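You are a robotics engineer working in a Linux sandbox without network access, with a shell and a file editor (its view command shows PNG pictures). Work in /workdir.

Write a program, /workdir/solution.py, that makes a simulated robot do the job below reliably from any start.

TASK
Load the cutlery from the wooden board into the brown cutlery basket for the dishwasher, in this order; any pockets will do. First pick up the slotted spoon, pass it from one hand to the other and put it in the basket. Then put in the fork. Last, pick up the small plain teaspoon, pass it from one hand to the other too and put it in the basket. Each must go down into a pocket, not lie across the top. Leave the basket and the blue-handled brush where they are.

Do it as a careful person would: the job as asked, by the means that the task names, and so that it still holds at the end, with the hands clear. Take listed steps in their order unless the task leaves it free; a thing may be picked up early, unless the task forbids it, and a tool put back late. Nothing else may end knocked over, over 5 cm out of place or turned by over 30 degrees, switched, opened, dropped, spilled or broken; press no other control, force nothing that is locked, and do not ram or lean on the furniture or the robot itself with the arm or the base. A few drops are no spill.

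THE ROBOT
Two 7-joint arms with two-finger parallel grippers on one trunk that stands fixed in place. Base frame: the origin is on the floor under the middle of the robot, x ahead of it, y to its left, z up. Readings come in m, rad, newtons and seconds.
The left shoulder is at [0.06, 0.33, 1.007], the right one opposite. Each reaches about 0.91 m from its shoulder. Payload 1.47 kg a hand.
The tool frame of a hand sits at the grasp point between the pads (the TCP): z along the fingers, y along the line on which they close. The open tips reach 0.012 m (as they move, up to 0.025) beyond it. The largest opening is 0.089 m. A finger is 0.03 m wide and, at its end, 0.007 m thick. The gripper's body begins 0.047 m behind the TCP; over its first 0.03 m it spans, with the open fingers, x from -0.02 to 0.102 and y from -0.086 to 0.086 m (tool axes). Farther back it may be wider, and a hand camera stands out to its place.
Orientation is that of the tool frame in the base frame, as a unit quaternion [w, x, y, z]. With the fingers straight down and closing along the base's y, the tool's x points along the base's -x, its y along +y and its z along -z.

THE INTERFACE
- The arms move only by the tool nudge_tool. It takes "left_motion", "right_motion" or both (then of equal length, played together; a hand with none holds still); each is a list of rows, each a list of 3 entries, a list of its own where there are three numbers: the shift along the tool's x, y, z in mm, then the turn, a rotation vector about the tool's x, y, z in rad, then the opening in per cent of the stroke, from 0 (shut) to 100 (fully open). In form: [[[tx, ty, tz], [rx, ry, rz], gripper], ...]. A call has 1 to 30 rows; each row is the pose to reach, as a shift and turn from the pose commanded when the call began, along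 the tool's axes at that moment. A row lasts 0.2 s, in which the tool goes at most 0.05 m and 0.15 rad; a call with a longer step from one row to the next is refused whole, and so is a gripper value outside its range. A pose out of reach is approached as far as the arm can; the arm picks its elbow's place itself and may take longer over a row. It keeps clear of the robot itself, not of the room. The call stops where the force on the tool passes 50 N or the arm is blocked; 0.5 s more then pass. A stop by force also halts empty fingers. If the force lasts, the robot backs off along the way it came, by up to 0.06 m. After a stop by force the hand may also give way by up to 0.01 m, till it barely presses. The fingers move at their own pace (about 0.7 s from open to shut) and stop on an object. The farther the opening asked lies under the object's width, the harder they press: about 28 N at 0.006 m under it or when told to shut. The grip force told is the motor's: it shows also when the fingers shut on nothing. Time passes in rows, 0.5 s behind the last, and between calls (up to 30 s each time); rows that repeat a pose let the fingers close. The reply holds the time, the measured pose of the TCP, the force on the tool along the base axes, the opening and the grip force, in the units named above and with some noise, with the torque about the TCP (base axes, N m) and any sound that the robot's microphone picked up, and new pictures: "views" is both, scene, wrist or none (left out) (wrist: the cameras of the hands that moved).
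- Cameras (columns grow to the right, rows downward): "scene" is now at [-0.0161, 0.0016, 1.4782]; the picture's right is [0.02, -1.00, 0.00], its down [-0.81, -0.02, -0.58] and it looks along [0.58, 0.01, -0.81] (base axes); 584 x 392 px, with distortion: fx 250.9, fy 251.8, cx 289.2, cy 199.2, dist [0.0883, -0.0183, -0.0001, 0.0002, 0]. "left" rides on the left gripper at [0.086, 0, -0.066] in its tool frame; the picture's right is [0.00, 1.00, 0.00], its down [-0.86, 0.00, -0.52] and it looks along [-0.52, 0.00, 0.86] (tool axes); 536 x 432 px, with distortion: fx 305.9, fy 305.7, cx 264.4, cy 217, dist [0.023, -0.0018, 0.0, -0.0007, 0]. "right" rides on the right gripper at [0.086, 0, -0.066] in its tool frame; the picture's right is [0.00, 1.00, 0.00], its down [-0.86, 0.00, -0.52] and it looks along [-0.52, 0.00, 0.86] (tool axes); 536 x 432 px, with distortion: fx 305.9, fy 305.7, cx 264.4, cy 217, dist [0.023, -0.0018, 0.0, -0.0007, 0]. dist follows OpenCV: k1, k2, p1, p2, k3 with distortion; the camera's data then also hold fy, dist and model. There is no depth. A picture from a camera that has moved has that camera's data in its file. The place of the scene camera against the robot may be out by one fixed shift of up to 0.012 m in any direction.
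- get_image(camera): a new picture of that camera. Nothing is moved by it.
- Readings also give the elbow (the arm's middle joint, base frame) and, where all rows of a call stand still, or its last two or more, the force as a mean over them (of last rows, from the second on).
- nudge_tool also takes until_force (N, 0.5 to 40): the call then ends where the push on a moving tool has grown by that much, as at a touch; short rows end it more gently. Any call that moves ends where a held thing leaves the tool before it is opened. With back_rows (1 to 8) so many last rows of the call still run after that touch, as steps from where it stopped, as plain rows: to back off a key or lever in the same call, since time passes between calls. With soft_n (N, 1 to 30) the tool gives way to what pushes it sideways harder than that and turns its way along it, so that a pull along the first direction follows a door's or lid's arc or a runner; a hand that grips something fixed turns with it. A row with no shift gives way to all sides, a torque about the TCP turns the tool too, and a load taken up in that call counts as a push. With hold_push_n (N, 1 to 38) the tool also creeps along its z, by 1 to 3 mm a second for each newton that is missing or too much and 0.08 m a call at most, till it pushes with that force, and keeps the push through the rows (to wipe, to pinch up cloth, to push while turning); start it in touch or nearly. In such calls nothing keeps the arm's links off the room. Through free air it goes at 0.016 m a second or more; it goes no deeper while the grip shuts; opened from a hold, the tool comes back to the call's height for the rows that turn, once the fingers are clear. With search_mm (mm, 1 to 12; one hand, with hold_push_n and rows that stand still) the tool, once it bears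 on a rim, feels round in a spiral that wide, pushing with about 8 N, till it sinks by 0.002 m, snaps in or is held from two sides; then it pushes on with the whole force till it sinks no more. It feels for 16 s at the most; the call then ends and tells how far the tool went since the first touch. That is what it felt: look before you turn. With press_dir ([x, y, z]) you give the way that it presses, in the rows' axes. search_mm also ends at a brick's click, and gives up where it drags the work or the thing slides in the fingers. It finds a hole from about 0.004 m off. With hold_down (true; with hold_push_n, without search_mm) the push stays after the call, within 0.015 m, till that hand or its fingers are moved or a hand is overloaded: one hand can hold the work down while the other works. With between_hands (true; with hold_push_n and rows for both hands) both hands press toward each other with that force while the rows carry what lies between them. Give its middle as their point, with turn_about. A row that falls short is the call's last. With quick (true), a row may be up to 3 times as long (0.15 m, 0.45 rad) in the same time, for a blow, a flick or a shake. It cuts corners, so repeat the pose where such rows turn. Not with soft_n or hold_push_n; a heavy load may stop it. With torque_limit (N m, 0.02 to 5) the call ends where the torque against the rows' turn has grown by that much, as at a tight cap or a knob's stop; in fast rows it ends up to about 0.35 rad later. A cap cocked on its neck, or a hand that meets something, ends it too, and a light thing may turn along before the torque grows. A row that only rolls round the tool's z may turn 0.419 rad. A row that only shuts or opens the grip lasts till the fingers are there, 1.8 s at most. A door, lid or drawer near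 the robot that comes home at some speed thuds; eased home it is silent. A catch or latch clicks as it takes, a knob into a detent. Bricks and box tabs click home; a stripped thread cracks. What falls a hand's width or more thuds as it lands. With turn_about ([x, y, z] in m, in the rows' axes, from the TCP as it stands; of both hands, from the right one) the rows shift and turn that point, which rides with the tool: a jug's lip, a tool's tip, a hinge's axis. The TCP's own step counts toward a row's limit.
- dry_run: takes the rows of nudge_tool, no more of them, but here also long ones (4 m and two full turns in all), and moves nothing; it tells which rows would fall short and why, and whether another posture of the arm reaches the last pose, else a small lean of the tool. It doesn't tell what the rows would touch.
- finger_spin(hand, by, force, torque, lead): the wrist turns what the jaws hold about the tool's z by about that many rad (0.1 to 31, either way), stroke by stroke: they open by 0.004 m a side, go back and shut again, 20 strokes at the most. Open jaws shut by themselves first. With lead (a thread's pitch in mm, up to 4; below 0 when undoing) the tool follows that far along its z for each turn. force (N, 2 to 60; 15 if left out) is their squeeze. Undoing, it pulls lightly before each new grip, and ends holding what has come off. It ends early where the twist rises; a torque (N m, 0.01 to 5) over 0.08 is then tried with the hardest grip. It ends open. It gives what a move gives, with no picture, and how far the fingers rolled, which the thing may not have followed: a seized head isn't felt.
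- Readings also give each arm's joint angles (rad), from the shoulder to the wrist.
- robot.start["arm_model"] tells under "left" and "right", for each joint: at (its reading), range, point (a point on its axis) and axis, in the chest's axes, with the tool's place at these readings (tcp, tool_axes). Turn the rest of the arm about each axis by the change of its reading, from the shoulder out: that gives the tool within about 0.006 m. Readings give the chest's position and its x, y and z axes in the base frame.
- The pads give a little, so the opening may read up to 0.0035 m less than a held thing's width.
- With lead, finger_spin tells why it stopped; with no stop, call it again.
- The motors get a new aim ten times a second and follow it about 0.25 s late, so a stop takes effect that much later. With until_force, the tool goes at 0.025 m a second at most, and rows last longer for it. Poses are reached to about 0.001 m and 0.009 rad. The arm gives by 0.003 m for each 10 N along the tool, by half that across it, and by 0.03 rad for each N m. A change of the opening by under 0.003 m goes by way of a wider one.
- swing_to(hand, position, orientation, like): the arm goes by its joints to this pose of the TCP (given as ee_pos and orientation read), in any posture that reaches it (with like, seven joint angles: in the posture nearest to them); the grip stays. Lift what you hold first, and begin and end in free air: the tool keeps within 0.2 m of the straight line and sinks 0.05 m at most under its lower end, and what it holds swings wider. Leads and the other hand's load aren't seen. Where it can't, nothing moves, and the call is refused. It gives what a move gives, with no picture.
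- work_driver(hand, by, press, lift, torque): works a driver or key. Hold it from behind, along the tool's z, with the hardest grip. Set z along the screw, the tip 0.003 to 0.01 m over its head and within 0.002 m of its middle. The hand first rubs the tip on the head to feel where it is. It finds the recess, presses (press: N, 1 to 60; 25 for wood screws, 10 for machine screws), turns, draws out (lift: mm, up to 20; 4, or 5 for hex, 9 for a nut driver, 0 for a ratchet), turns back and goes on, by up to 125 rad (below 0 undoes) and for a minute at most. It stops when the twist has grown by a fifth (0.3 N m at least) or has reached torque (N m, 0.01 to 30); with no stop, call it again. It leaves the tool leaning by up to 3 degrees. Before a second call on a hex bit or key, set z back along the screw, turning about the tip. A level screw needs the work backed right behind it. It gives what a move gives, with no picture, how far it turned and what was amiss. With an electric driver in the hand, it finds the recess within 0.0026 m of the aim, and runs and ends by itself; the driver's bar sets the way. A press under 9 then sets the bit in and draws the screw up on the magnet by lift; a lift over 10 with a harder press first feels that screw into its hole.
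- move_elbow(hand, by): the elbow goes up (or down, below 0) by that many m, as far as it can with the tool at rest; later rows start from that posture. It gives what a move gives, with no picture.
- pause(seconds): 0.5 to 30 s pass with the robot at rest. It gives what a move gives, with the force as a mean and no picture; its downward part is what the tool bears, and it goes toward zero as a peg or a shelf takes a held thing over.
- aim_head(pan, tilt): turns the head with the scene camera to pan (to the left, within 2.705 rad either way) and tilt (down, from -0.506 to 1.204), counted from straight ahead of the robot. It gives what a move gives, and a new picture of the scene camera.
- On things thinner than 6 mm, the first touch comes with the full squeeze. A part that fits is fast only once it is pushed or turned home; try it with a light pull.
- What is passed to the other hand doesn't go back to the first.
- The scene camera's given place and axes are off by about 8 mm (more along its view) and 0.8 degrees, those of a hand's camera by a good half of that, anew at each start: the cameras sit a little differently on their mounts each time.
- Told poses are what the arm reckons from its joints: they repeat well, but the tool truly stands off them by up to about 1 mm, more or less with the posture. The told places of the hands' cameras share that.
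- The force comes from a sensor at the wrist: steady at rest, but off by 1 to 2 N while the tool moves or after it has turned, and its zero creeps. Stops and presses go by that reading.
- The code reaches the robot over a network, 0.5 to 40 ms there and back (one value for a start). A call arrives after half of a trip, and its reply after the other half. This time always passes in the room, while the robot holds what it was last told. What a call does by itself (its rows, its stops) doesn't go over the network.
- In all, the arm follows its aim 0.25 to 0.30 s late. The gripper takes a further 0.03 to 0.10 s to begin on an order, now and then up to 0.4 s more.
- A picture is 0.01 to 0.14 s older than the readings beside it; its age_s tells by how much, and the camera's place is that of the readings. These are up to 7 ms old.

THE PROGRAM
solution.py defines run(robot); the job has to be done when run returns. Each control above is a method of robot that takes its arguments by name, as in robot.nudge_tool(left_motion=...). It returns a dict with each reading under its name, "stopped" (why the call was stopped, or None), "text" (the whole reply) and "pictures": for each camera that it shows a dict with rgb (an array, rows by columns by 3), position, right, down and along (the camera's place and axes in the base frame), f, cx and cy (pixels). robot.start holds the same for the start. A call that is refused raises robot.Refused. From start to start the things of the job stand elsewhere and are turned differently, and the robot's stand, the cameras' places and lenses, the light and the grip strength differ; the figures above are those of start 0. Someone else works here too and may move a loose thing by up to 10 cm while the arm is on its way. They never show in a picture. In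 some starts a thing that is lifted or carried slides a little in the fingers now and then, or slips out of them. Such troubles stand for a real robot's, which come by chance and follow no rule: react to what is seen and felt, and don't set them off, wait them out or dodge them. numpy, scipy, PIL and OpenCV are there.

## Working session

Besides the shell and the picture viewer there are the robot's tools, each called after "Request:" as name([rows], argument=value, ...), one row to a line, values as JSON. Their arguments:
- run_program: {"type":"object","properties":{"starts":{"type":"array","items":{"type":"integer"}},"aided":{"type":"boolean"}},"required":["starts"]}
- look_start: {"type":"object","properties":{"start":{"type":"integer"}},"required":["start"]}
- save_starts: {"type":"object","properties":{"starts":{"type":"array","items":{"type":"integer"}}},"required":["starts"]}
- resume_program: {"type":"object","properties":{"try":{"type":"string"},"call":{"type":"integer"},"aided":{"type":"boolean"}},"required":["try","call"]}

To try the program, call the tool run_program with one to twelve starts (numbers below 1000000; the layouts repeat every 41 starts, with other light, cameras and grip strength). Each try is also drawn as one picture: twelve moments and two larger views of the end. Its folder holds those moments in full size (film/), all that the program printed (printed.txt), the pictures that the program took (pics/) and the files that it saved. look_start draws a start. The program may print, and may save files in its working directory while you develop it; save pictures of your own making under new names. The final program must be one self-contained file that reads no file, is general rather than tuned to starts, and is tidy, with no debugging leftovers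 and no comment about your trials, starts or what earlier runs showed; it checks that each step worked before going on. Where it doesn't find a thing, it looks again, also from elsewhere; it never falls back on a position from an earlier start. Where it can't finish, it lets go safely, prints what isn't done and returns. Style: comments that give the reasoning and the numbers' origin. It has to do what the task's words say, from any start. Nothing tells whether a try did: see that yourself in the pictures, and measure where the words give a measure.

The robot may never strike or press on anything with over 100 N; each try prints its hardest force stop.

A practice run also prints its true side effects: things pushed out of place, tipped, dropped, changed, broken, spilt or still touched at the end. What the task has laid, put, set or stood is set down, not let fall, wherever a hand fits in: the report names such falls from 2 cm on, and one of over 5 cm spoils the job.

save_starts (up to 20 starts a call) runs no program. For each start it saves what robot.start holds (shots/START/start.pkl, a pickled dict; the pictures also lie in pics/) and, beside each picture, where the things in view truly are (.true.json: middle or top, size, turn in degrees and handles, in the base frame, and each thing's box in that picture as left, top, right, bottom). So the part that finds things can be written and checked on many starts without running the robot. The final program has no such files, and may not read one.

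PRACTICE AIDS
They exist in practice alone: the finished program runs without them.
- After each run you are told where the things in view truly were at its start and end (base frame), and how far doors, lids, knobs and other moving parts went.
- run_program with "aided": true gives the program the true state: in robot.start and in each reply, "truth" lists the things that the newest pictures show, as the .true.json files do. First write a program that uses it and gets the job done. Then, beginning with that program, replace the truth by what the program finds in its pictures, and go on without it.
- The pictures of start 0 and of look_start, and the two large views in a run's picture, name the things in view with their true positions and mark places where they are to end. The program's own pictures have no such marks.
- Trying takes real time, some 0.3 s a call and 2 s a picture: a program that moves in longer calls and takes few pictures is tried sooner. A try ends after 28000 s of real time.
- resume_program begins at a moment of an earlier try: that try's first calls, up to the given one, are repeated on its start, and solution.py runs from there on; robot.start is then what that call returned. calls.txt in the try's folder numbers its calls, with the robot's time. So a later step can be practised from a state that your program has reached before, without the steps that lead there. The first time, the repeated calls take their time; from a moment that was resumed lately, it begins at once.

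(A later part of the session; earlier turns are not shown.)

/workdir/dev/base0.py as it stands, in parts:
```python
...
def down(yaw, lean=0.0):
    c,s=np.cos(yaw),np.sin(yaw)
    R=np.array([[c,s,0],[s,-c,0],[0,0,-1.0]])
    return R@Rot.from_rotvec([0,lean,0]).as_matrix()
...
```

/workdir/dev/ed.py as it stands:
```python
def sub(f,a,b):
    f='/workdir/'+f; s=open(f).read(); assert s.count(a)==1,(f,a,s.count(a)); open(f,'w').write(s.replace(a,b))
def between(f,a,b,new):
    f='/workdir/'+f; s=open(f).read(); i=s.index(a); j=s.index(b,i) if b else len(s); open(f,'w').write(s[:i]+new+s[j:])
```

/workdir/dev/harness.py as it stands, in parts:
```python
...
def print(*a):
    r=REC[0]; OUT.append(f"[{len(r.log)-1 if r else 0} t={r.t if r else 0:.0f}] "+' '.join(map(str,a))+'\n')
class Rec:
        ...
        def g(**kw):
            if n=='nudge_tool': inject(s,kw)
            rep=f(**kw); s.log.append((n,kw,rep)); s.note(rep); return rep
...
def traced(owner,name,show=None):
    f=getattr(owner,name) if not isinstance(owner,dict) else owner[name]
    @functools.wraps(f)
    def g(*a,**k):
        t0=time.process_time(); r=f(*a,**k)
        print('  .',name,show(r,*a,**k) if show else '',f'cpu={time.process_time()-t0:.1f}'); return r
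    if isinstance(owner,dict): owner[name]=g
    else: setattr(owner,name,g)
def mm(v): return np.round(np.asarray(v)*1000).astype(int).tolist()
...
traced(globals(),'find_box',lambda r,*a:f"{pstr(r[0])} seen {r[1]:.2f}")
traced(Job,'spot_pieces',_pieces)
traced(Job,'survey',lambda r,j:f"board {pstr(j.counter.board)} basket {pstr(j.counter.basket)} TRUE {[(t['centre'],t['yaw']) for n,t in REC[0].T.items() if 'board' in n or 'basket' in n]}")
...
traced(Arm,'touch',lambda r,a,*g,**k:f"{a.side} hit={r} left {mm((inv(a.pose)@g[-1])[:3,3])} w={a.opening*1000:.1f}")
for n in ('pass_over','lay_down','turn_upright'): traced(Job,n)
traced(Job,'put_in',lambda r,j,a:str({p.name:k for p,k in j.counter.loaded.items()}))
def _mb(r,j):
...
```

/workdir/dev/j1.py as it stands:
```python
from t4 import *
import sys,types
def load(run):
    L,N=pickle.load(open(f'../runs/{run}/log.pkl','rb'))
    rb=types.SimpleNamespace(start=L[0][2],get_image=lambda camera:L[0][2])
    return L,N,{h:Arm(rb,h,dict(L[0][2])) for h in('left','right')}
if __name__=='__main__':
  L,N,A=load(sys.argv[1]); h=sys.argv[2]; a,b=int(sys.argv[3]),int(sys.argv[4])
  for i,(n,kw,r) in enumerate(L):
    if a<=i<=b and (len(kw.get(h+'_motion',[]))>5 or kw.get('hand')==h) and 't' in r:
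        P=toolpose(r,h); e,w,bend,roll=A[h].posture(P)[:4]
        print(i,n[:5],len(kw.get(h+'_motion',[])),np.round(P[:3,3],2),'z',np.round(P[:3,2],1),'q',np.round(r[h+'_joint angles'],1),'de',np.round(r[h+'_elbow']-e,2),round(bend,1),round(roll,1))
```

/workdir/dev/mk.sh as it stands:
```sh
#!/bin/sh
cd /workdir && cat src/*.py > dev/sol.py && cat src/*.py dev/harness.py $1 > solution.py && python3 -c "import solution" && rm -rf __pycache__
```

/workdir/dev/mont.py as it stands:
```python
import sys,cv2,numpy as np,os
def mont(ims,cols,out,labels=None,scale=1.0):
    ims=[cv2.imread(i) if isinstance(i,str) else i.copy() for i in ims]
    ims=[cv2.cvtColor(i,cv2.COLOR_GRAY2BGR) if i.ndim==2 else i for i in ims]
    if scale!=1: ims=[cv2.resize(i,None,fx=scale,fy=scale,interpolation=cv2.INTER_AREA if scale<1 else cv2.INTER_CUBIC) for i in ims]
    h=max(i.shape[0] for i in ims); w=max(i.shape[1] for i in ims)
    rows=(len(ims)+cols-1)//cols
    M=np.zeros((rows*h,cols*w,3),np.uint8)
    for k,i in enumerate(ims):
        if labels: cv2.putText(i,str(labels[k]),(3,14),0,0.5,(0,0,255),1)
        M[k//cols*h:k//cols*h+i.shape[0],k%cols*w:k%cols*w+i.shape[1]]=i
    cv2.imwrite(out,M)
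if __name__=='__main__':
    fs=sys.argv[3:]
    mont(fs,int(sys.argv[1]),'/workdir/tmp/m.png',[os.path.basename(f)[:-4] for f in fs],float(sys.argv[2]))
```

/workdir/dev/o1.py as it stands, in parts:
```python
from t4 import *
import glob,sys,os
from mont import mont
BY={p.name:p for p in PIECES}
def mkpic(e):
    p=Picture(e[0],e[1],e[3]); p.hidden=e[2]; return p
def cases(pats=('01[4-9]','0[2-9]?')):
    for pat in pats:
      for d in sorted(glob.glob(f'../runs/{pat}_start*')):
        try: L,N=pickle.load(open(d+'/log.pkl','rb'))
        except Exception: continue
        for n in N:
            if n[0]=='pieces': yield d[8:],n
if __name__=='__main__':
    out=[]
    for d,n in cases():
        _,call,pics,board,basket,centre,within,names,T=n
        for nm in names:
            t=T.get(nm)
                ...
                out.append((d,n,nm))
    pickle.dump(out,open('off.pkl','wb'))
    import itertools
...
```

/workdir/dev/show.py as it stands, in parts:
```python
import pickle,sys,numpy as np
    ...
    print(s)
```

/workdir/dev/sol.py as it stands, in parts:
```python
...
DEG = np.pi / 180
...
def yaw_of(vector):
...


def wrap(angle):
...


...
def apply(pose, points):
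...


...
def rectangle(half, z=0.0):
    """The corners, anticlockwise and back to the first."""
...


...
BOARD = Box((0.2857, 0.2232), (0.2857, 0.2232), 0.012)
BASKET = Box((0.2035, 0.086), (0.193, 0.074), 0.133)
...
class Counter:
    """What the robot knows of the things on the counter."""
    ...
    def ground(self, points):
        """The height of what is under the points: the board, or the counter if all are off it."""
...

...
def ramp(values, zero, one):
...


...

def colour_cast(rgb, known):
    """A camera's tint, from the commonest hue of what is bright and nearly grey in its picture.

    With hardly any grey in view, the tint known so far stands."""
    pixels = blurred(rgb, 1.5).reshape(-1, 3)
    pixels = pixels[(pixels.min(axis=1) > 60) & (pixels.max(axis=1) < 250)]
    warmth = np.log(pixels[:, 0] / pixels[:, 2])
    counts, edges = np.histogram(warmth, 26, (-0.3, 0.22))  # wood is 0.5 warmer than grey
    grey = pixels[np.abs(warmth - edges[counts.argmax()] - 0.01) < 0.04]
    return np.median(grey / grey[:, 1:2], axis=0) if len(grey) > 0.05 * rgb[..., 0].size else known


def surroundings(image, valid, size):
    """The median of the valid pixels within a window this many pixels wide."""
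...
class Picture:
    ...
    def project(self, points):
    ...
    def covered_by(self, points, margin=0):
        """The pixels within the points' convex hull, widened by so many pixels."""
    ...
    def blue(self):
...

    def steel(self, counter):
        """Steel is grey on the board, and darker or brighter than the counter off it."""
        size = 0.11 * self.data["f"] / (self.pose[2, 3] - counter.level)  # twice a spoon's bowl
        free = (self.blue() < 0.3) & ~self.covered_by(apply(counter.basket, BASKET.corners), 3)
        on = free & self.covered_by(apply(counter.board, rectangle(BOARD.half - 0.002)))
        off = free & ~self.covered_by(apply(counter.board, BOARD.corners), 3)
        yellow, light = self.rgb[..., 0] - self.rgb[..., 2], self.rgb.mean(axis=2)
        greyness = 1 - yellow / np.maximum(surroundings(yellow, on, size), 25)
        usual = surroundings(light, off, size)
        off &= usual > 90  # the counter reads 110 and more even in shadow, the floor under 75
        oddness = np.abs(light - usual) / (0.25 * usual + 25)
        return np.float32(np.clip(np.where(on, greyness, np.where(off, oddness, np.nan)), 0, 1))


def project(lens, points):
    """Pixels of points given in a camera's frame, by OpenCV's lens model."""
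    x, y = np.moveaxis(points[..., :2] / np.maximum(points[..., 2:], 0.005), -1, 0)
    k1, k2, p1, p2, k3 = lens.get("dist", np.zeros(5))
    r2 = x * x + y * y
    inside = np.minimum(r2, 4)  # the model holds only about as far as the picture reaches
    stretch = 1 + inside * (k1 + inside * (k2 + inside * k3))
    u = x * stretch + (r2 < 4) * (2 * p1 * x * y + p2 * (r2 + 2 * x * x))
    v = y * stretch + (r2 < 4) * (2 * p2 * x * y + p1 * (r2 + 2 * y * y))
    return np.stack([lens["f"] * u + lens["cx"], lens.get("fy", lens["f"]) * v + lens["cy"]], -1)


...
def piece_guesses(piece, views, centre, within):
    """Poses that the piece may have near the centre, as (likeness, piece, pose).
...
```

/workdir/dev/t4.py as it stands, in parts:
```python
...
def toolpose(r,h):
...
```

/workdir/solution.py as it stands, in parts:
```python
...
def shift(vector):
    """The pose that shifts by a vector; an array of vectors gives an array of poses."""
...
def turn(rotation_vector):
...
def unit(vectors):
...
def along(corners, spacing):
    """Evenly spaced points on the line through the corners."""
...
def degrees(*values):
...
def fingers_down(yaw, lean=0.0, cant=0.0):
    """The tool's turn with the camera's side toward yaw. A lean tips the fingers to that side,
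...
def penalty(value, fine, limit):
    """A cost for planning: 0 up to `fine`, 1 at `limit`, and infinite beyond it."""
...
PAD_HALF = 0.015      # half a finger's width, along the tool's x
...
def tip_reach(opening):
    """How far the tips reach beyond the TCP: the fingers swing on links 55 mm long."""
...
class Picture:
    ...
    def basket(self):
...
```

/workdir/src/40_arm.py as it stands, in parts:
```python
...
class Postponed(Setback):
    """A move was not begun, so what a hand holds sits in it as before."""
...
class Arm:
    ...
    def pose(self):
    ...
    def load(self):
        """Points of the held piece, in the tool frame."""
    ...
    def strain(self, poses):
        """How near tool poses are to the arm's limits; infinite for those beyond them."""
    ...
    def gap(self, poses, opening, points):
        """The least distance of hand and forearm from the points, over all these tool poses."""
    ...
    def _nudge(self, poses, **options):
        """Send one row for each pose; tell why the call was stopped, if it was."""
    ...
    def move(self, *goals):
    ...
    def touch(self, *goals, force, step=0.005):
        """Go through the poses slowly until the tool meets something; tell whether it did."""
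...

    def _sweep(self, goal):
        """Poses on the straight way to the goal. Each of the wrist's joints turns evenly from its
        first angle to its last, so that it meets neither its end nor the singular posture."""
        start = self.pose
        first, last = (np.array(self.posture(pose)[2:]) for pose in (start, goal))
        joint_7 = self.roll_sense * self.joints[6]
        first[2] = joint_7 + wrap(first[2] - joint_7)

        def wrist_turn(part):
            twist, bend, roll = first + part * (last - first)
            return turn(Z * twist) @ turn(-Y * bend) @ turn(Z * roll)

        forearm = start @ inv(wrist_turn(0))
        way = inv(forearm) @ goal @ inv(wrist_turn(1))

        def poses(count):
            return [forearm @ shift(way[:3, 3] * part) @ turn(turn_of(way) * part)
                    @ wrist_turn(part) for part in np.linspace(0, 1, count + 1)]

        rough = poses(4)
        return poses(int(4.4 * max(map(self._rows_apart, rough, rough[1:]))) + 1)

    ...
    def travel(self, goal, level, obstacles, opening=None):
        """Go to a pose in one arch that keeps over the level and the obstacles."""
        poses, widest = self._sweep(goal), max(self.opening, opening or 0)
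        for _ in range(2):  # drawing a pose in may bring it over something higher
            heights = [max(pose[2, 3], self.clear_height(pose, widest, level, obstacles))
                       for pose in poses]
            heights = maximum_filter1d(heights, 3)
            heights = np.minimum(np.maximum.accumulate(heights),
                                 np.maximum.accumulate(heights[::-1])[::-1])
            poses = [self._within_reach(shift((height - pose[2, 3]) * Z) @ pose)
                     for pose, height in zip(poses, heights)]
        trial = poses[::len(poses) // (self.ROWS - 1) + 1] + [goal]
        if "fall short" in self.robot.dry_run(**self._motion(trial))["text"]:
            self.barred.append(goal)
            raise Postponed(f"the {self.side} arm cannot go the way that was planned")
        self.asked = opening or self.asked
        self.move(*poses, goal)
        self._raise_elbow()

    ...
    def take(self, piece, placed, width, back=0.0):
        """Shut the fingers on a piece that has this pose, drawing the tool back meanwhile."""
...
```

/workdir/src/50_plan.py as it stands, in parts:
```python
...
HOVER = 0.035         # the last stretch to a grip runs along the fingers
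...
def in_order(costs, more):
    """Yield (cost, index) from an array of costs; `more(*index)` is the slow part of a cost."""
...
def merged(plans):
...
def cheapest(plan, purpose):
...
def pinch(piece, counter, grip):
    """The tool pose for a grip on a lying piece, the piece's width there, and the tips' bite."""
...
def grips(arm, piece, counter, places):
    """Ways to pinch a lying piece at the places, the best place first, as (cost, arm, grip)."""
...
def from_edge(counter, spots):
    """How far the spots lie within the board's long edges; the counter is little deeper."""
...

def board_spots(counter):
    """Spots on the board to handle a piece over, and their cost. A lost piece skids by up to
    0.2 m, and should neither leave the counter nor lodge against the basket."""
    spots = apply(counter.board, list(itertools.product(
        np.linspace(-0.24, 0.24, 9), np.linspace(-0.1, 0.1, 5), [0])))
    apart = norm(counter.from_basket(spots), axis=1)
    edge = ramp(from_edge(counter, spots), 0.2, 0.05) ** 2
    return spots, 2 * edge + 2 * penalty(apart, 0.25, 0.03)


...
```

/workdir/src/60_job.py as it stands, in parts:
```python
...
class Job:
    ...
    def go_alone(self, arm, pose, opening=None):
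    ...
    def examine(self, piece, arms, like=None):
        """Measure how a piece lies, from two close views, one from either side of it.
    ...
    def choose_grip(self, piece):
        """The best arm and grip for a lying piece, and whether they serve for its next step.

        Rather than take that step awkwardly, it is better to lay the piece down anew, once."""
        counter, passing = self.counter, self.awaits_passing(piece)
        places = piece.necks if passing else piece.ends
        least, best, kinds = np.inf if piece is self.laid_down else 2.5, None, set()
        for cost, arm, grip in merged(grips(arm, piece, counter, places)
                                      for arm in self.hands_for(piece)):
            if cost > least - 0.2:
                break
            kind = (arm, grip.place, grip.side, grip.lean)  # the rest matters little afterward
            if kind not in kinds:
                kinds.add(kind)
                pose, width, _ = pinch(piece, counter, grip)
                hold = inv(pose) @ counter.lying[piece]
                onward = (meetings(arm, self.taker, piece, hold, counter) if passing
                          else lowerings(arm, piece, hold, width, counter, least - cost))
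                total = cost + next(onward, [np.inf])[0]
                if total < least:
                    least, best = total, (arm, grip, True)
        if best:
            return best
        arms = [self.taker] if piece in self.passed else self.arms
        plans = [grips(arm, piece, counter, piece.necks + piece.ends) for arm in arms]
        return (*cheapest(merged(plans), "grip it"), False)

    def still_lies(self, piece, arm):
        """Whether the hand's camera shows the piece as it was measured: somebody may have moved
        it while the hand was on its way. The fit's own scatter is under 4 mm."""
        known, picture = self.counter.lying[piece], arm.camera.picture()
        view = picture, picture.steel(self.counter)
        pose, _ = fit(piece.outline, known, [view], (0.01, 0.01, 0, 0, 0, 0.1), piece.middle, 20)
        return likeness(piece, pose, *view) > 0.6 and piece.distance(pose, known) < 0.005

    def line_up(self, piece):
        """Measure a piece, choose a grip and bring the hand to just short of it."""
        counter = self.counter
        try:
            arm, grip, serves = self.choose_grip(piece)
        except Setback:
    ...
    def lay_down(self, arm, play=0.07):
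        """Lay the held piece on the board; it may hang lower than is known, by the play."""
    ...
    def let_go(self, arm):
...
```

View /workdir/tmp/m.png

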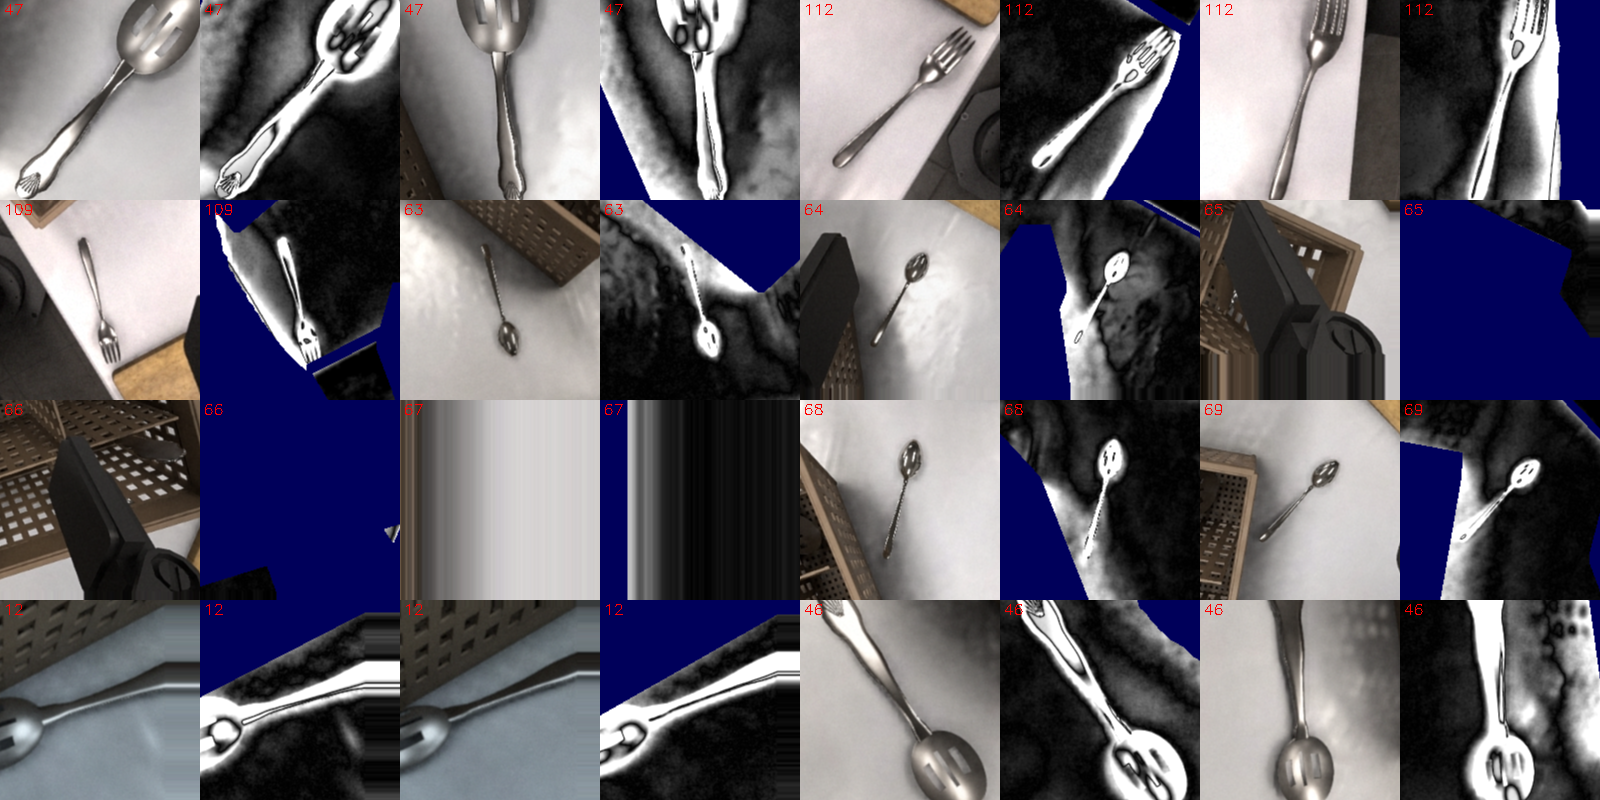

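```bash
cd /workdir/dev; cat > o3.py <<'EOF'
from o1 import *
import itertools
def disc(d): d=int(d)|1; return cv2.getStructuringElement(cv2.MORPH_ELLIPSE,(d,d))
def make(small,big,a,b,tex=0):
  def steel(self,counter):
    scale=self.data["f"]/(self.pose[2,3]-counter.level); size=0.11*scale
    free = (self.blue() < 0.3) & ~self.covered_by(apply(counter.basket, BASKET.corners), 3)
    on = free & self.covered_by(apply(counter.board, rectangle(BOARD.half - 0.002)))
    off = free & ~self.covered_by(apply(counter.board, BOARD.corners), 3)
    yellow, light = self.rgb[..., 0] - self.rgb[..., 2], self.rgb.mean(axis=2)
    greyness = 1 - yellow / np.maximum(surroundings(yellow, on, size), 25)
    usual=cv2.morphologyEx(light,cv2.MORPH_OPEN,disc(small*scale))*off
    usual=cv2.morphologyEx(usual,cv2.MORPH_CLOSE,disc(big*scale))
    oddness=np.abs(light-usual)/(a*usual+b)
    if tex: oddness=cv2.morphologyEx(np.clip(oddness,0,1),cv2.MORPH_CLOSE,disc(tex))
    return np.float32(np.clip(np.where(on, greyness, np.where(off, oddness, np.nan)), 0, 1))
  return steel
V={'old':Picture.steel,'a':make(.012,.055,.25,25),'b':make(.012,.055,.25,25,5),'c':make(.02,.055,.35,10,5),'d':make(.006,.055,.35,10,5)}
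C=pickle.load(open('off.pkl','rb'))
def one(a):
    k,i=a; Picture.steel=V[k]
    d,(_,call,pics,board,basket,centre,within,names,T),nm=C[i]; c=Counter(board,basket); pc=BY[nm]
    views=[(p,p.steel(c)) for p in map(mkpic,pics)]; centre=np.r_[centre[:2],c.ground(centre)+0.008]
    G=sorted(piece_guesses(pc,views,centre,within),key=lambda g:-g[0])
    ok=lambda g:norm((apply(g[2],pc.middle)-T[nm]['centre'])[:2])<0.02 and abs(wrap(yaw_of(g[2][:,0])-T[nm]['yaw']*DEG))<0.2
    good=[g for g in G if ok(g)]; bad=[g for g in G if not ok(g)]
    return (good[0][0] if good else 0, bad[0][0] if bad else 0, norm((apply(good[0][2],pc.middle)-T[nm]['centre'])[:2])*1000 if good else 99)
if __name__=='__main__':
    from multiprocessing import Pool
    cv2.setNumThreads(1)
    ks=sys.argv[1:]; I=[i for i in range(len(C)) if not(15<=i<=35 or 48<=i<=59 or 70<=i<=105 or 113<=i<=120)]
    with Pool(2) as P: R={k:P.map(one,[(k,i) for i in I]) for k in ks}
    for n,i in enumerate(I):
        if min(R[k][n][0] for k in ks)<0.8: print(i,C[i][2][:4],len(C[i][1][2]),' | '.join('%.2f %.2f %2.0f'%R[k][n] for k in ks))
    for k in ks:
        r=np.array(R[k]); two=np.array([len(C[i][1][2])==2 for i in I])
        print(k,'found',((r[:,0]>0.7)&(r[:,0]>r[:,1])).sum(),'of',len(I),'false',((r[:,1]>0.7)&(r[:,1]>r[:,0])).sum(),'two: mean',r[two,0].mean().round(3),'min',r[two,0].min().round(2),'err',r[two,2].mean().round(1),r[two,2].max().round(1))
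EOF
time python3 o3.py old a b c d
```

```text
3 slot 1 0.72 0.52  2 | 0.73 0.50  2 | 0.76 0.51  2 | 0.81 0.56  2 | 0.74 0.49  2
4 slot 2 0.74 0.50  2 | 0.75 0.50  2 | 0.79 0.51  2 | 0.80 0.49  2 | 0.79 0.49  2
5 slot 2 0.70 0.51  1 | 0.73 0.53  1 | 0.78 0.56  1 | 0.79 0.56  1 | 0.78 0.54  0
6 slot 2 0.70 0.50  1 | 0.73 0.53  1 | 0.78 0.56  1 | 0.79 0.56  1 | 0.78 0.54  1
10 slot 1 0.00 0.54 99 | 0.00 0.66 99 | 0.00 0.61 99 | 0.00 0.62 99 | 0.00 0.63 99
11 slot 1 0.00 0.81 99 | 0.00 0.81 99 | 0.00 0.81 99 | 0.00 0.81 99 | 0.00 0.81 99
12 slot 2 0.61 0.65  2 | 0.53 0.52  1 | 0.61 0.56  1 | 0.46 0.44  5 | 0.62 0.49  1
13 slot 1 0.81 0.81  2 | 0.70 0.81  0 | 0.78 0.81  1 | 0.85 0.81  0 | 0.70 0.81  1
14 slot 2 0.85 0.50  1 | 0.79 0.48  1 | 0.83 0.48  1 | 0.75 0.55  1 | 0.82 0.46  1
37 teas 2 0.77 0.47  0 | 0.86 0.69  0 | 0.87 0.63  0 | 0.87 0.60  0 | 0.87 0.64  0
38 teas 2 0.79 0.48  0 | 0.85 0.70  0 | 0.86 0.63  0 | 0.87 0.61  0 | 0.87 0.64  0
40 slot 2 0.79 0.56  1 | 0.83 0.57  1 | 0.84 0.58  1 | 0.84 0.57  1 | 0.83 0.58  1
41 slot 2 0.76 0.46  3 | 0.80 0.49  3 | 0.82 0.51  3 | 0.83 0.51  2 | 0.78 0.48  3
43 teas 2 0.78 0.47  1 | 0.81 0.53  1 | 0.84 0.49  1 | 0.83 0.58  1 | 0.85 0.48  1
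44 teas 2 0.77 0.59  1 | 0.80 0.55  2 | 0.85 0.54  2 | 0.84 0.55  2 | 0.89 0.56  2
45 slot 1 0.77 0.75  4 | 0.82 0.69  4 | 0.89 0.70  4 | 0.89 0.68  4 | 0.82 0.74  4
46 slot 2 0.73 0.44  1 | 0.78 0.46  2 | 0.82 0.47  2 | 0.84 0.48  1 | 0.75 0.47  1
47 slot 2 0.53 0.42  1 | 0.70 0.49  1 | 0.75 0.50  1 | 0.76 0.52  1 | 0.66 0.49  1
60 slot 1 0.76 0.60  2 | 0.84 0.56  2 | 0.90 0.53  2 | 0.90 0.48  2 | 0.86 0.55  2
61 slot 2 0.73 0.48  1 | 0.78 0.47  2 | 0.83 0.48  2 | 0.83 0.49  1 | 0.74 0.47  1
62 slot 2 0.71 0.46  1 | 0.76 0.47  2 | 0.81 0.49  2 | 0.83 0.51  1 | 0.74 0.46  2
63 teas 1 0.64 0.67  2 | 0.93 0.62  2 | 0.96 0.62  2 | 0.95 0.63  2 | 0.96 0.61  2
64 teas 1 0.52 0.78 11 | 0.92 0.69 11 | 0.94 0.71 11 | 0.92 0.68 10 | 0.95 0.62 11
65 teas 1 0.00 0.59 99 | 0.00 0.68 99 | 0.00 0.69 99 | 0.00 0.66 99 | 0.00 0.61 99
66 teas 1 0.00 0.53 99 | 0.00 0.48 99 | 0.00 0.48 99 | 0.00 0.54 99 | 0.00 0.48 99
67 teas 1 0.00 0.64 99 | 0.00 0.62 99 | 0.00 0.62 99 | 0.00 0.60 99 | 0.00 0.62 99
68 teas 1 0.68 0.65  3 | 0.92 0.51  3 | 0.95 0.72  3 | 0.94 0.56  3 | 0.95 0.57  3
69 teas 1 0.57 0.68  2 | 0.88 0.70  2 | 0.93 0.73  2 | 0.92 0.72  2 | 0.92 0.65  2
109 fork 1 0.63 0.50  4 | 0.82 0.65  4 | 0.92 0.69  4 | 0.76 0.61  4 | 0.94 0.69  4
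110 fork 1 0.70 0.64 11 | 0.85 0.64 12 | 0.90 0.66 12 | 0.77 0.62 12 | 0.89 0.66 12
111 fork 2 0.71 0.60  1 | 0.77 0.67  1 | 0.83 0.71  0 | 0.70 0.61  1 | 0.82 0.66  0
112 fork 2 0.64 0.55  2 | 0.79 0.68  2 | 0.85 0.72  2 | 0.66 0.56  2 | 0.85 0.69  2
121 fork 1 0.79 0.62  3 | 0.84 0.66  3 | 0.94 0.69  3 | 0.89 0.64  3 | 0.93 0.69  3
122 fork 2 0.68 0.60  2 | 0.78 0.68  2 | 0.83 0.72  1 | 0.69 0.59  1 | 0.83 0.71  3
123 fork 1 0.71 0.64 12 | 0.85 0.64 12 | 0.90 0.67 12 | 0.77 0.65 12 | 0.88 0.67 12
124 fork 2 0.71 0.61  2 | 0.77 0.67  1 | 0.83 0.71  0 | 0.69 0.58  1 | 0.82 0.71  0
125 fork 2 0.64 0.56  3 | 0.78 0.67  3 | 0.85 0.71  2 | 0.65 0.57  3 | 0.86 0.70  2
126 fork 1 0.59 0.46  4 | 0.83 0.63  4 | 0.91 0.66  3 | 0.78 0.61  5 | 0.91 0.67  3
127 fork 1 0.72 0.65 11 | 0.85 0.64 12 | 0.90 0.67 12 | 0.77 0.65 12 | 0.88 0.67 12
128 fork 2 0.69 0.57  2 | 0.78 0.68  1 | 0.83 0.71  1 | 0.69 0.60  0 | 0.82 0.67  1
129 fork 1 0.79 0.66  2 | 0.90 0.73  5 | 0.93 0.74  2 | 0.82 0.74  2 | 0.92 0.72  3
130 fork 2 0.72 0.62  1 | 0.79 0.68  1 | 0.84 0.71  1 | 0.70 0.57  1 | 0.84 0.68  1
131 fork 2 0.75 0.60  1 | 0.78 0.69  2 | 0.84 0.72  1 | 0.70 0.59  0 | 0.82 0.67  1
132 fork 2 0.64 0.57  3 | 0.80 0.68  2 | 0.86 0.71  2 | 0.67 0.57  2 | 0.86 0.70  2
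133 fork 1 0.58 0.44  5 | 0.83 0.61  5 | 0.91 0.64  4 | 0.78 0.61  3 | 0.91 0.66  4
134 fork 1 0.71 0.65 11 | 0.86 0.64 11 | 0.90 0.67 12 | 0.76 0.61 11 | 0.89 0.67 12
135 fork 2 0.71 0.57  1 | 0.78 0.64  1 | 0.83 0.67  1 | 0.70 0.59  0 | 0.82 0.66  1
136 fork 2 0.71 0.59  2 | 0.84 0.67  2 | 0.87 0.72  2 | 0.76 0.61  2 | 0.87 0.71  2
old found 40 of 60 false 3 two: mean 0.737 min 0.53 err 1.6 3.1
a found 52 of 60 false 3 two: mean 0.797 min 0.53 err 1.6 2.9
b found 53 of 60 false 2 two: mean 0.836 min 0.61 err 1.3 2.9
c found 45 of 60 false 1 two: mean 0.779 min 0.46 err 1.4 4.7
d found 52 of 60 false 2 two: mean 0.826 min 0.62 err 1.4 3.0
real	2m40.351s
user	4m28.232s
sys	0m1.584s
```

```bash
cd /workdir/dev; cat > /tmp/e.py <<'EOF'
import sys; sys.path.insert(0,'/workdir/dev')
from ed import *
V='src/30_vision.py'; J='src/60_job.py'
sub(V,'''def colour_cast(''','''def morphed(image, operation, width):
    """Opening removes what is bright, closing what is dark, and narrower than so many pixels."""
    disc = cv2.getStructuringElement(cv2.MORPH_ELLIPSE, (int(width) | 1,) * 2)
    return cv2.morphologyEx(np.float32(image), operation, disc)


def colour_cast(''')
between(V,'    def steel(','def project(lens','''    def steel(self, counter):
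        """Steel is grey on the board, and darker or brighter than the counter off it."""
        metre = self.data["f"] / (self.pose[2, 3] - counter.level)  # in pixels
        free = (self.blue() < 0.3) & ~self.covered_by(apply(counter.basket, BASKET.corners), 3)
        on = free & self.covered_by(apply(counter.board, rectangle(BOARD.half - 0.002)))
        off = free & ~self.covered_by(apply(counter.board, BOARD.corners), 3)
        yellow, light = self.rgb[..., 0] - self.rgb[..., 2], self.rgb.mean(axis=2)
        wood = surroundings(yellow, on, 0.11 * metre)  # twice the widest piece
        greyness = np.clip(1 - yellow / np.maximum(wood, 25), 0, 1)
        # The bare counter is what is left without glints and without dark things of a piece's
        # width. That keeps the basket's shadow and the step down to the dark floor.
        bare = morphed(light, cv2.MORPH_OPEN, 0.012 * metre) * off
        bare = morphed(bare, cv2.MORPH_CLOSE, 0.055 * metre)
        oddness = morphed(ramp(np.abs(light - bare), 0, 0.25 * bare + 25), cv2.MORPH_CLOSE, 5)
        return np.float32(np.where(on, greyness, np.where(off, oddness, np.nan)))


''')
EOF
python3 /tmp/e.py; sh mk.sh; cat t3.py | head -8; cat > o4.py <<'EOF'
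from o1 import *
def one(a):
    d,(_,call,pics,board,basket,centre,within,names,T)=a; c=Counter(board,basket)
    views=[(p,p.steel(c)) for p in map(mkpic,pics)]; centre=np.r_[centre[:2],c.ground(centre)+0.008]
    left=[BY[n] for n in names]; out=[]
    while left:
        s,pc,P=max((g for o in left for g in piece_guesses(o,views,centre,within)),key=lambda g:g[0])
        if s<0.5: break
        t=T.get(pc.name); ok=bool(t) and norm((apply(P,pc.middle)-t['centre'])[:2])<0.025 and abs(wrap(yaw_of(P[:,0])-t['yaw']*DEG))<0.3
        out.append((d,call,len(pics),pc.name,round(float(s),2),bool(ok),np.round(apply(P,pc.middle),2).tolist())); left.remove(pc)
        for p,e in views: e[p.covered_by(apply(P,pc.points),3)]=np.nan
    return out
if __name__=='__main__':
    from multiprocessing import Pool
    cv2.setNumThreads(1)
    A=[a for k,a in enumerate(cases(('01[6-9]',))) if k%2==0]
    with Pool(2) as P: R=sum(P.map(one,A,4),[])
    pickle.dump(R,open('thr.pkl','wb'))
    for n in (1,2):
        for ok in (True,False): print(n,ok,np.histogram([r[4] for r in R if r[2]==n and r[5]==ok],np.arange(0.5,1.01,0.05))[0])
EOF
cp sol.py /tmp/sol_o4.py; nohup python3 o4.py > ../tmp/o4.txt 2>&1 &
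```

```text
from sol import *
from data import start
from mont import mont
import time
def campose(d):
    P=shift(d['position']); P[:3,:3]=Rotation.from_matrix(np.column_stack([d['right'],d['down'],d['along']])).as_matrix(); return P
def draw(p,outl,pose,im=None,col=(255,0,0)):
    im=np.ascontiguousarray(p.data['rgb']).copy() if im is None else im
```

```bash
cd /workdir/dev; cat > /tmp/e.py <<'EOF'
import sys; sys.path.insert(0,'/workdir/dev')
from ed import *
P='src/50_plan.py'; J='src/60_job.py'; A='src/40_arm.py'
sub(P,'''def board_spots(counter):''','''def drags(arm, piece, counter):
    """Ways to set a corner of the shut fingers on either end of a piece that is hemmed in, and
    to draw that end sideways into the open, as (cost, arm, tool pose, stroke)."""
    lying, obstacles = counter.lying[piece], counter.obstacles(but=piece)
    spots = apply(lying, piece.sections[[8, -10], 1])  # the handle's and the head's broad parts
    strokes = np.outer([0.05, -0.05], unit(np.cross(lying[:3, 0], Z)))
    turns = np.array([fingers_down(yaw, lean)
                      @ shift([0.85 * PAD_HALF * np.sign(lean), 0, -tip_reach(0)])
                      for yaw in degrees(*range(0, 360, 15)) for lean in degrees(-30, 20, 35, 50)])
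    poses = shift(spots)[:, None] @ turns
    fences = obstacles
    if counter.ground(spots) < counter.level:
        fences = np.vstack([fences, apply(counter.board, along(rectangle(BOARD.half), 0.01))])

    def hindrance(spot, way, stroke):
        end = spots[spot] + strokes[stroke]
        room = arm.gap(shift([0 * Z, strokes[stroke]]) @ poses[spot, way], 0, obstacles)
        return (penalty(room, 0.008, 0.0005) + norm(end - arm.shoulder)
                + 2 * penalty(cdist([end[:2]], fences[:, :2]).min(), 0.1, 0.02)
                + 2 * ramp(from_edge(counter, end), 0.05, -0.05))

    costs = np.dstack([arm.strain(poses)] * len(strokes))
    return ((cost, arm, poses[spot, way], strokes[stroke])
            for cost, (spot, way, stroke) in in_order(costs, hindrance))


def board_spots(counter):''')
sub(A,'''    def _sweep(self, goal):''','''    def drag(self, stroke, force):
        """Draw the tool along a level stroke while it presses down."""
        start = self.pose
        self._nudge(shift(along([0 * Z, stroke], 0.005)) @ start, hold_push_n=force,
                    press_dir=(-start[2, :3]).tolist())

    def _sweep(self, goal):''')
sub(J,'''        arms = [self.taker] if piece in self.passed else self.arms
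        plans = [grips(arm, piece, counter, piece.necks + piece.ends) for arm in arms]
        return (*cheapest(merged(plans), "grip it"), False)
''','''        arms = [self.taker] if piece in self.passed else self.arms
        for _, arm, grip in merged(grips(arm, piece, counter, piece.necks + piece.ends)
                                   for arm in arms):
            return arm, grip, False
        self.draw_out(piece, arms)
        raise Postponed("no hand fitted round it, so it has been drawn into the open")

    def draw_out(self, piece, arms):
        self.examine(piece, arms)
        arm, pose, stroke = cheapest(merged(drags(arm, piece, self.counter) for arm in arms),
                                     "get at it")
        self.go_alone(arm, shift(HOVER * Z) @ pose, 0.0)
        arm.touch(shift(-0.01 * Z) @ pose, force=3, step=0.003)
        arm.drag(stroke, force=4)
        arm.move(shift(HOVER * Z) @ arm.pose)
        self.examine(piece, arms)
''')
sub(A,'        self.asked = opening or self.asked\n','        if opening is not None:\n            self.asked = opening\n')
sub('dev/harness.py',"for n in ('pass_over','lay_down','turn_upright'): traced(Job,n)","for n in ('pass_over','lay_down','turn_upright'): traced(Job,n)\ntraced(Arm,'drag',lambda r,a,s,**k:f'{mm(s)} at {mm(a.pose[:3,3])} z {np.round(a.pose[:3,2],2)} x {np.round(a.pose[:3,0],2)}')")
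EOF
python3 /tmp/e.py
cat > x_wall.py <<'EOF'

# dev: lay each piece along the basket's wall once, to test drawing it out
_put0=Job.put_in; DONE=set()
def _put(s,arm):
    c,piece=s.counter,arm.piece
    if piece in DONE: return _put0(s,arm)
    DONE.add(piece); rng=np.random.default_rng(int(REC[0].t*1000))
    s.lay_down(arm)
    raise Postponed('WALL')
def _wall(s,piece):
    # grip across, lay parallel to the wall at 8 cm, then push it to the wall with open fingers
    c=s.counter; arm=s.taker; rng=np.random.default_rng(int(REC[0].t*1000))
    s.examine(piece,s.arms)
    arm,grip=cheapest(merged(grips(a,piece,c,piece.necks) for a in [s.taker]),'g')
    s.examine(piece,[arm]); pose,w,_=pinch(piece,c,grip)
    s.go_alone(arm,pose@shift(-HOVER*Z),w+grip.play); arm.touch(pose@shift(0.01*Z),force=3,step=0.003)
    arm.take(piece,c.lying.pop(piece),w,0.001); arm.move(shift(0.03*Z)@arm.pose)
    n=c.basket[:3,1]*np.sign(c.basket[:3,1]@(c.board-c.basket)[:3,3]); a=c.basket[:3,0]
    spot=c.basket[:3,3]+n*0.17; spot[2]=c.level-0.012
    P=[shift(spot)@turn(Z*yaw_of(a*k))@shift(-piece.middle*[1,0,0])@inv(arm.hold) for k in(1,-1)]
    P=min(P,key=lambda p:arm.strain(p)+rng.random()*0.5)
    s.go_alone(arm,shift(0.03*Z)@P); arm.touch(shift(-0.01*Z)@P,force=3); s.let_go(arm)
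    T=shift(spot+n*0.05+0.002*Z)@fingers_down(yaw_of(-n),50*DEG)@shift([0.85*PAD_HALF,0,-tip_reach(0.06)])
    T2=shift(spot+n*0.06+0.002*Z)@fingers_down(yaw_of(n),-25*DEG)@shift([-0.85*PAD_HALF,0,-tip_reach(0.06)])
    T=min((T2,T),key=arm.strain)
    s.go_alone(arm,shift(0.03*Z)@T,0.06); arm.touch(shift(-0.01*Z)@T,force=3); arm.move(shift(0.001*Z)@arm.pose)
    d=(arm.pose-c.basket)[:3,3]@n-0.074-0.03-rng.uniform(0,0.012)
    arm.touch(shift(-n*d)@arm.pose,force=3); arm.move(shift(n*0.05+0.03*Z)@arm.pose)
    arm.lost_at=arm.pose[:3,3]+n*0.03
_load=Job.load
def _ld(s,piece):
    if piece not in DONE:
        DONE.add(piece); _wall(s,piece); s.passed.add(piece)
        s.robot.get_image(camera='scene'); t=REC[0].T[piece.name]; print('WALL',piece.name,mm(apply(inv(s.counter.basket),t['centre'])),t['yaw'],t['tilt'])
    _load(s,piece)
Job.load=_ld
EOF
cd ..; cat src/*.py dev/harness.py dev/x_wall.py > solution.py; sleep 400; cat tmp/o4.txt
```

```text
1 True [ 0  0  0  1  2 10  5 21 57 52]
1 False [16 31 14 26 13  7  0  0  0  0]
2 True [ 0  0  0  1  3  7 20 20 86 17]
2 False [11  7  2  1  2  0  0  0  0  0]
```

Request:
run_program(starts=[9], aided=true)

```text
start 9: the program ran to its end; ended at 680 s after 409 calls; force stops 0; side effects: teaspoon on the floor; picture: runs/020_start9/film.png
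truly, at the start (base frame, m): slotted spoon middle [0.539, 0.048, 0.89], turned -166.0 degrees; cutlery basket middle [0.541, 0.443, 0.934], turned 83.0 degrees; fork middle [0.401, 0.168, 0.89], turned 89.0 degrees; teaspoon middle [0.57, -0.047, 0.887], turned 0.0 degrees; large wooden board middle [0.59, -0.037, 0.874], turned -90.0 degrees; dish brush middle [0.59, -0.167, 0.9], turned 0.0 degrees
truly, at the end (base frame, m): slotted spoon middle [0.578, 0.411, 0.956], turned -95.0 degrees; cutlery basket middle [0.541, 0.443, 0.934], turned 83.0 degrees; fork middle [0.503, 0.481, 0.938], turned -34.0 degrees
truly, parts that move: top bench drawer unit drawer slides from 0 (shut) to 475 (open) mm: 0 at the start, 0 to 0 on the way, 0 at the end; left bench cupboard door turns from 0 (shut) to 108 (open) degrees: 0 at the start, 0 to 0 on the way, 0 at the end; second bench drawer unit drawer slides from 0 (shut) to 475 (open) mm: 0 at the start, 0 to 0 on the way, 0 at the end; third bench drawer unit drawer slides from 0 (shut) to 475 (open) mm: 0 at the start, 0 to 0 on the way, 0 at the end; belt switch turns from 0 (shut) to 50 (open) degrees: 0 at the start, 0 to 0 on the way, 0 at the end; main switch turns from 0 (shut) to 90 (open) degrees: 0 at the start, 0 to 0 on the way, 0 at the end; green wash button slides from 0 (shut) to 4 (open) mm: -0 at the start, -0 to -0 on the way, -0 at the end; red stop button slides from 0 (shut) to 4 (open) mm: -0 at the start, -0 to -0 on the way, -0 at the end
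```

```bash
cd /workdir; cat > dev/f.sh <<'EOF'
#!/bin/sh
# f.sh RUN a b [name]: trace lines, keeping only the named piece in spot_pieces lines
python3 - "$@" <<'PY'
import sys,re
run,a,b=sys.argv[1],int(sys.argv[2]),int(sys.argv[3]); nm=sys.argv[4] if len(sys.argv)>4 else ''
for l in open(f'/workdir/runs/{run}/out.txt'):
    m=re.match(r'\[(\d+) t=\d+\] +\.? ?(.*)',l)
    if not m or not a<=int(m[1])<=b or re.match('head_pic|find_box',m[2]): continue
    s=re.sub(r' ?cpu=.*','',m[2]); p=s.split(' | '); s=' | '.join(p[:1]+[q for q in p[1:] if q.startswith(nm)])
    print(m[1],s.replace('spot_pieces ','')[:200])
PY
EOF
python3 dev/sum.py 020; grep -B2 -A1 "drag" runs/020_start9/out.txt | cut -c1-200
```

```text
020_start9 [409 t=680] END cpu 100 in 3 maxerr 2 L048[0,12,0]play009 L0.15[180,25,0] R072[0,0,0]
      [55 t=98] WALL slotted spoon [0, 168, -123] -7.0 13
      [118 t=221] fork: it slipped out of the left hand 149 183
      [254 t=443] fork: it fell over the basket and lies nowhere else, so it should be in
      [286 t=501] teaspoon: it slipped out of the left hand
      [318 t=546] teaspoon: it slipped out of the right hand
      [360 t=613] teaspoon: it slipped out of the left hand
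      [403 t=670] teaspoon: it fell over the basket and lies nowhere else, so it should be in
```

```bash
cd /workdir; python3 dev/show.py 020_start9 354 364 teas | grep -v "dry_r\|get_i" | cut -c1-250; sh dev/f.sh 020_start9 44 56 slot; python3 - <<'EOF'
import pickle,sys
sys.path.insert(0,'dev')
import os; os.chdir('dev')
from j1 import *
L,N,A=load('020_start9')
i=360; prev=[r for n,k,r in L[:i] if 't' in r][-1]; P=toolpose(prev,'left')
print([np.round(apply(P,np.array(r[0])/1000),2).tolist() for r in L[i][1]['left_motion']])
R=pickle.load(open('thr.pkl','rb')); print([r for r in R if r[2]==2 and (not r[5] and r[4]>0.6 or r[5] and r[4]<0.74)])
EOF
```

```text
354 nudge {'right_motion': 2} t=600.4 p=[0.5487, 0.0397, 1.0291] w=0.0248 g=0.1 F=[-0.3, 0.0, 0.0] q=[0.0, 0.3, 0.5, 1.7, 0.7, 1.0, 1.6] [([0.541, 0.088, 0.98], -80.0, 45)]
356 nudge {'right_motion': 22} t=605.7 p=[0.2806, -0.5309, 1.2062] w=0.0248 g=0.1 F=[0.0, 0.1, 0.1] q=[-0.2, -0.5, -0.3, 1.8, -0.2, 1.9, -0.5] [([0.541, 0.088, 0.98], -80.0, 45)]
358 nudge {'left_motion': 17} t=609.8 p=[0.5407, 0.1466, 1.029] w=0.0036 g=26.0 F=[0.5, -0.2, -0.4] q=[0.6, 0.1, -0.2, 1.8, 0.0, 1.3, 1.5] [([0.543, 0.147, 0.971], 163.0, 93)]
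360 nudge {'left_motion': 15} t=613.3 p=[0.3916, 0.4232, 1.1991] w=0.0 g=22.6 F=[0.9, 0.4, -0.6] q=[0.4, -0.4, -0.5, 1.7, -0.2, 1.8, 1.1] {'stopped': 'stopped in row 15 (left hand): the held thing left the tool; the commanded pose is now the measured
362 nudge {'left_motion': 8} t=616.2 p=[0.3855, 0.3603, 1.143] w=0.0887 g=0.1 F=[0.3, -0.4, 0.0] q=[0.3, -0.5, -0.1, 2.0, -0.4, 1.7, 1.8] [([-0.339, 0.409, 0.008], -39.0, 176)]
46 touch left hit=True left [0, 0, 13] w=10.8
51 touch left hit=True left [9, 1, 18] w=59.6
53 touch left hit=False left [0, -1, -1] w=59.6
55 WALL slotted spoon [0, 168, -123] -7.0 13
[[0.54, 0.15, 1.06], [0.53, 0.17, 1.07], [0.51, 0.2, 1.08], [0.5, 0.23, 1.09], [0.48, 0.26, 1.11], [0.48, 0.27, 1.14], [0.47, 0.28, 1.18], [0.47, 0.28, 1.21], [0.45, 0.31, 1.21], [0.44, 0.34, 1.21], [0.42, 0.37, 1.21], [0.41, 0.39, 1.21], [0.39, 0.42, 1.21], [0.39, 0.42, 1.19], [0.39, 0.42, 1.16]]
[('016_start7', 68, 2, 'teaspoon', 0.67, False, [0.47, 0.06, 0.89]), ('019_start10', 174, 2, 'fork', 0.69, True, [0.6, 0.01, 0.89]), ('019_start10', 224, 2, 'fork', 0.72, True, [0.6, 0.01, 0.89]), ('019_start12', 79, 2, 'teaspoon', 0.63, False, [0.63, 0.21, 0.88]), ('019_start13', 148, 2, 'teaspoon', 0.63, False, [0.41, 0.1, 0.87]), ('019_start6', 176, 2, 'teaspoon', 0.73, False, [0.4, -0.11, 0.87]), ('019_start6', 288, 2, 'teaspoon', 0.74, False, [0.4, -0.1, 0.87])]
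```

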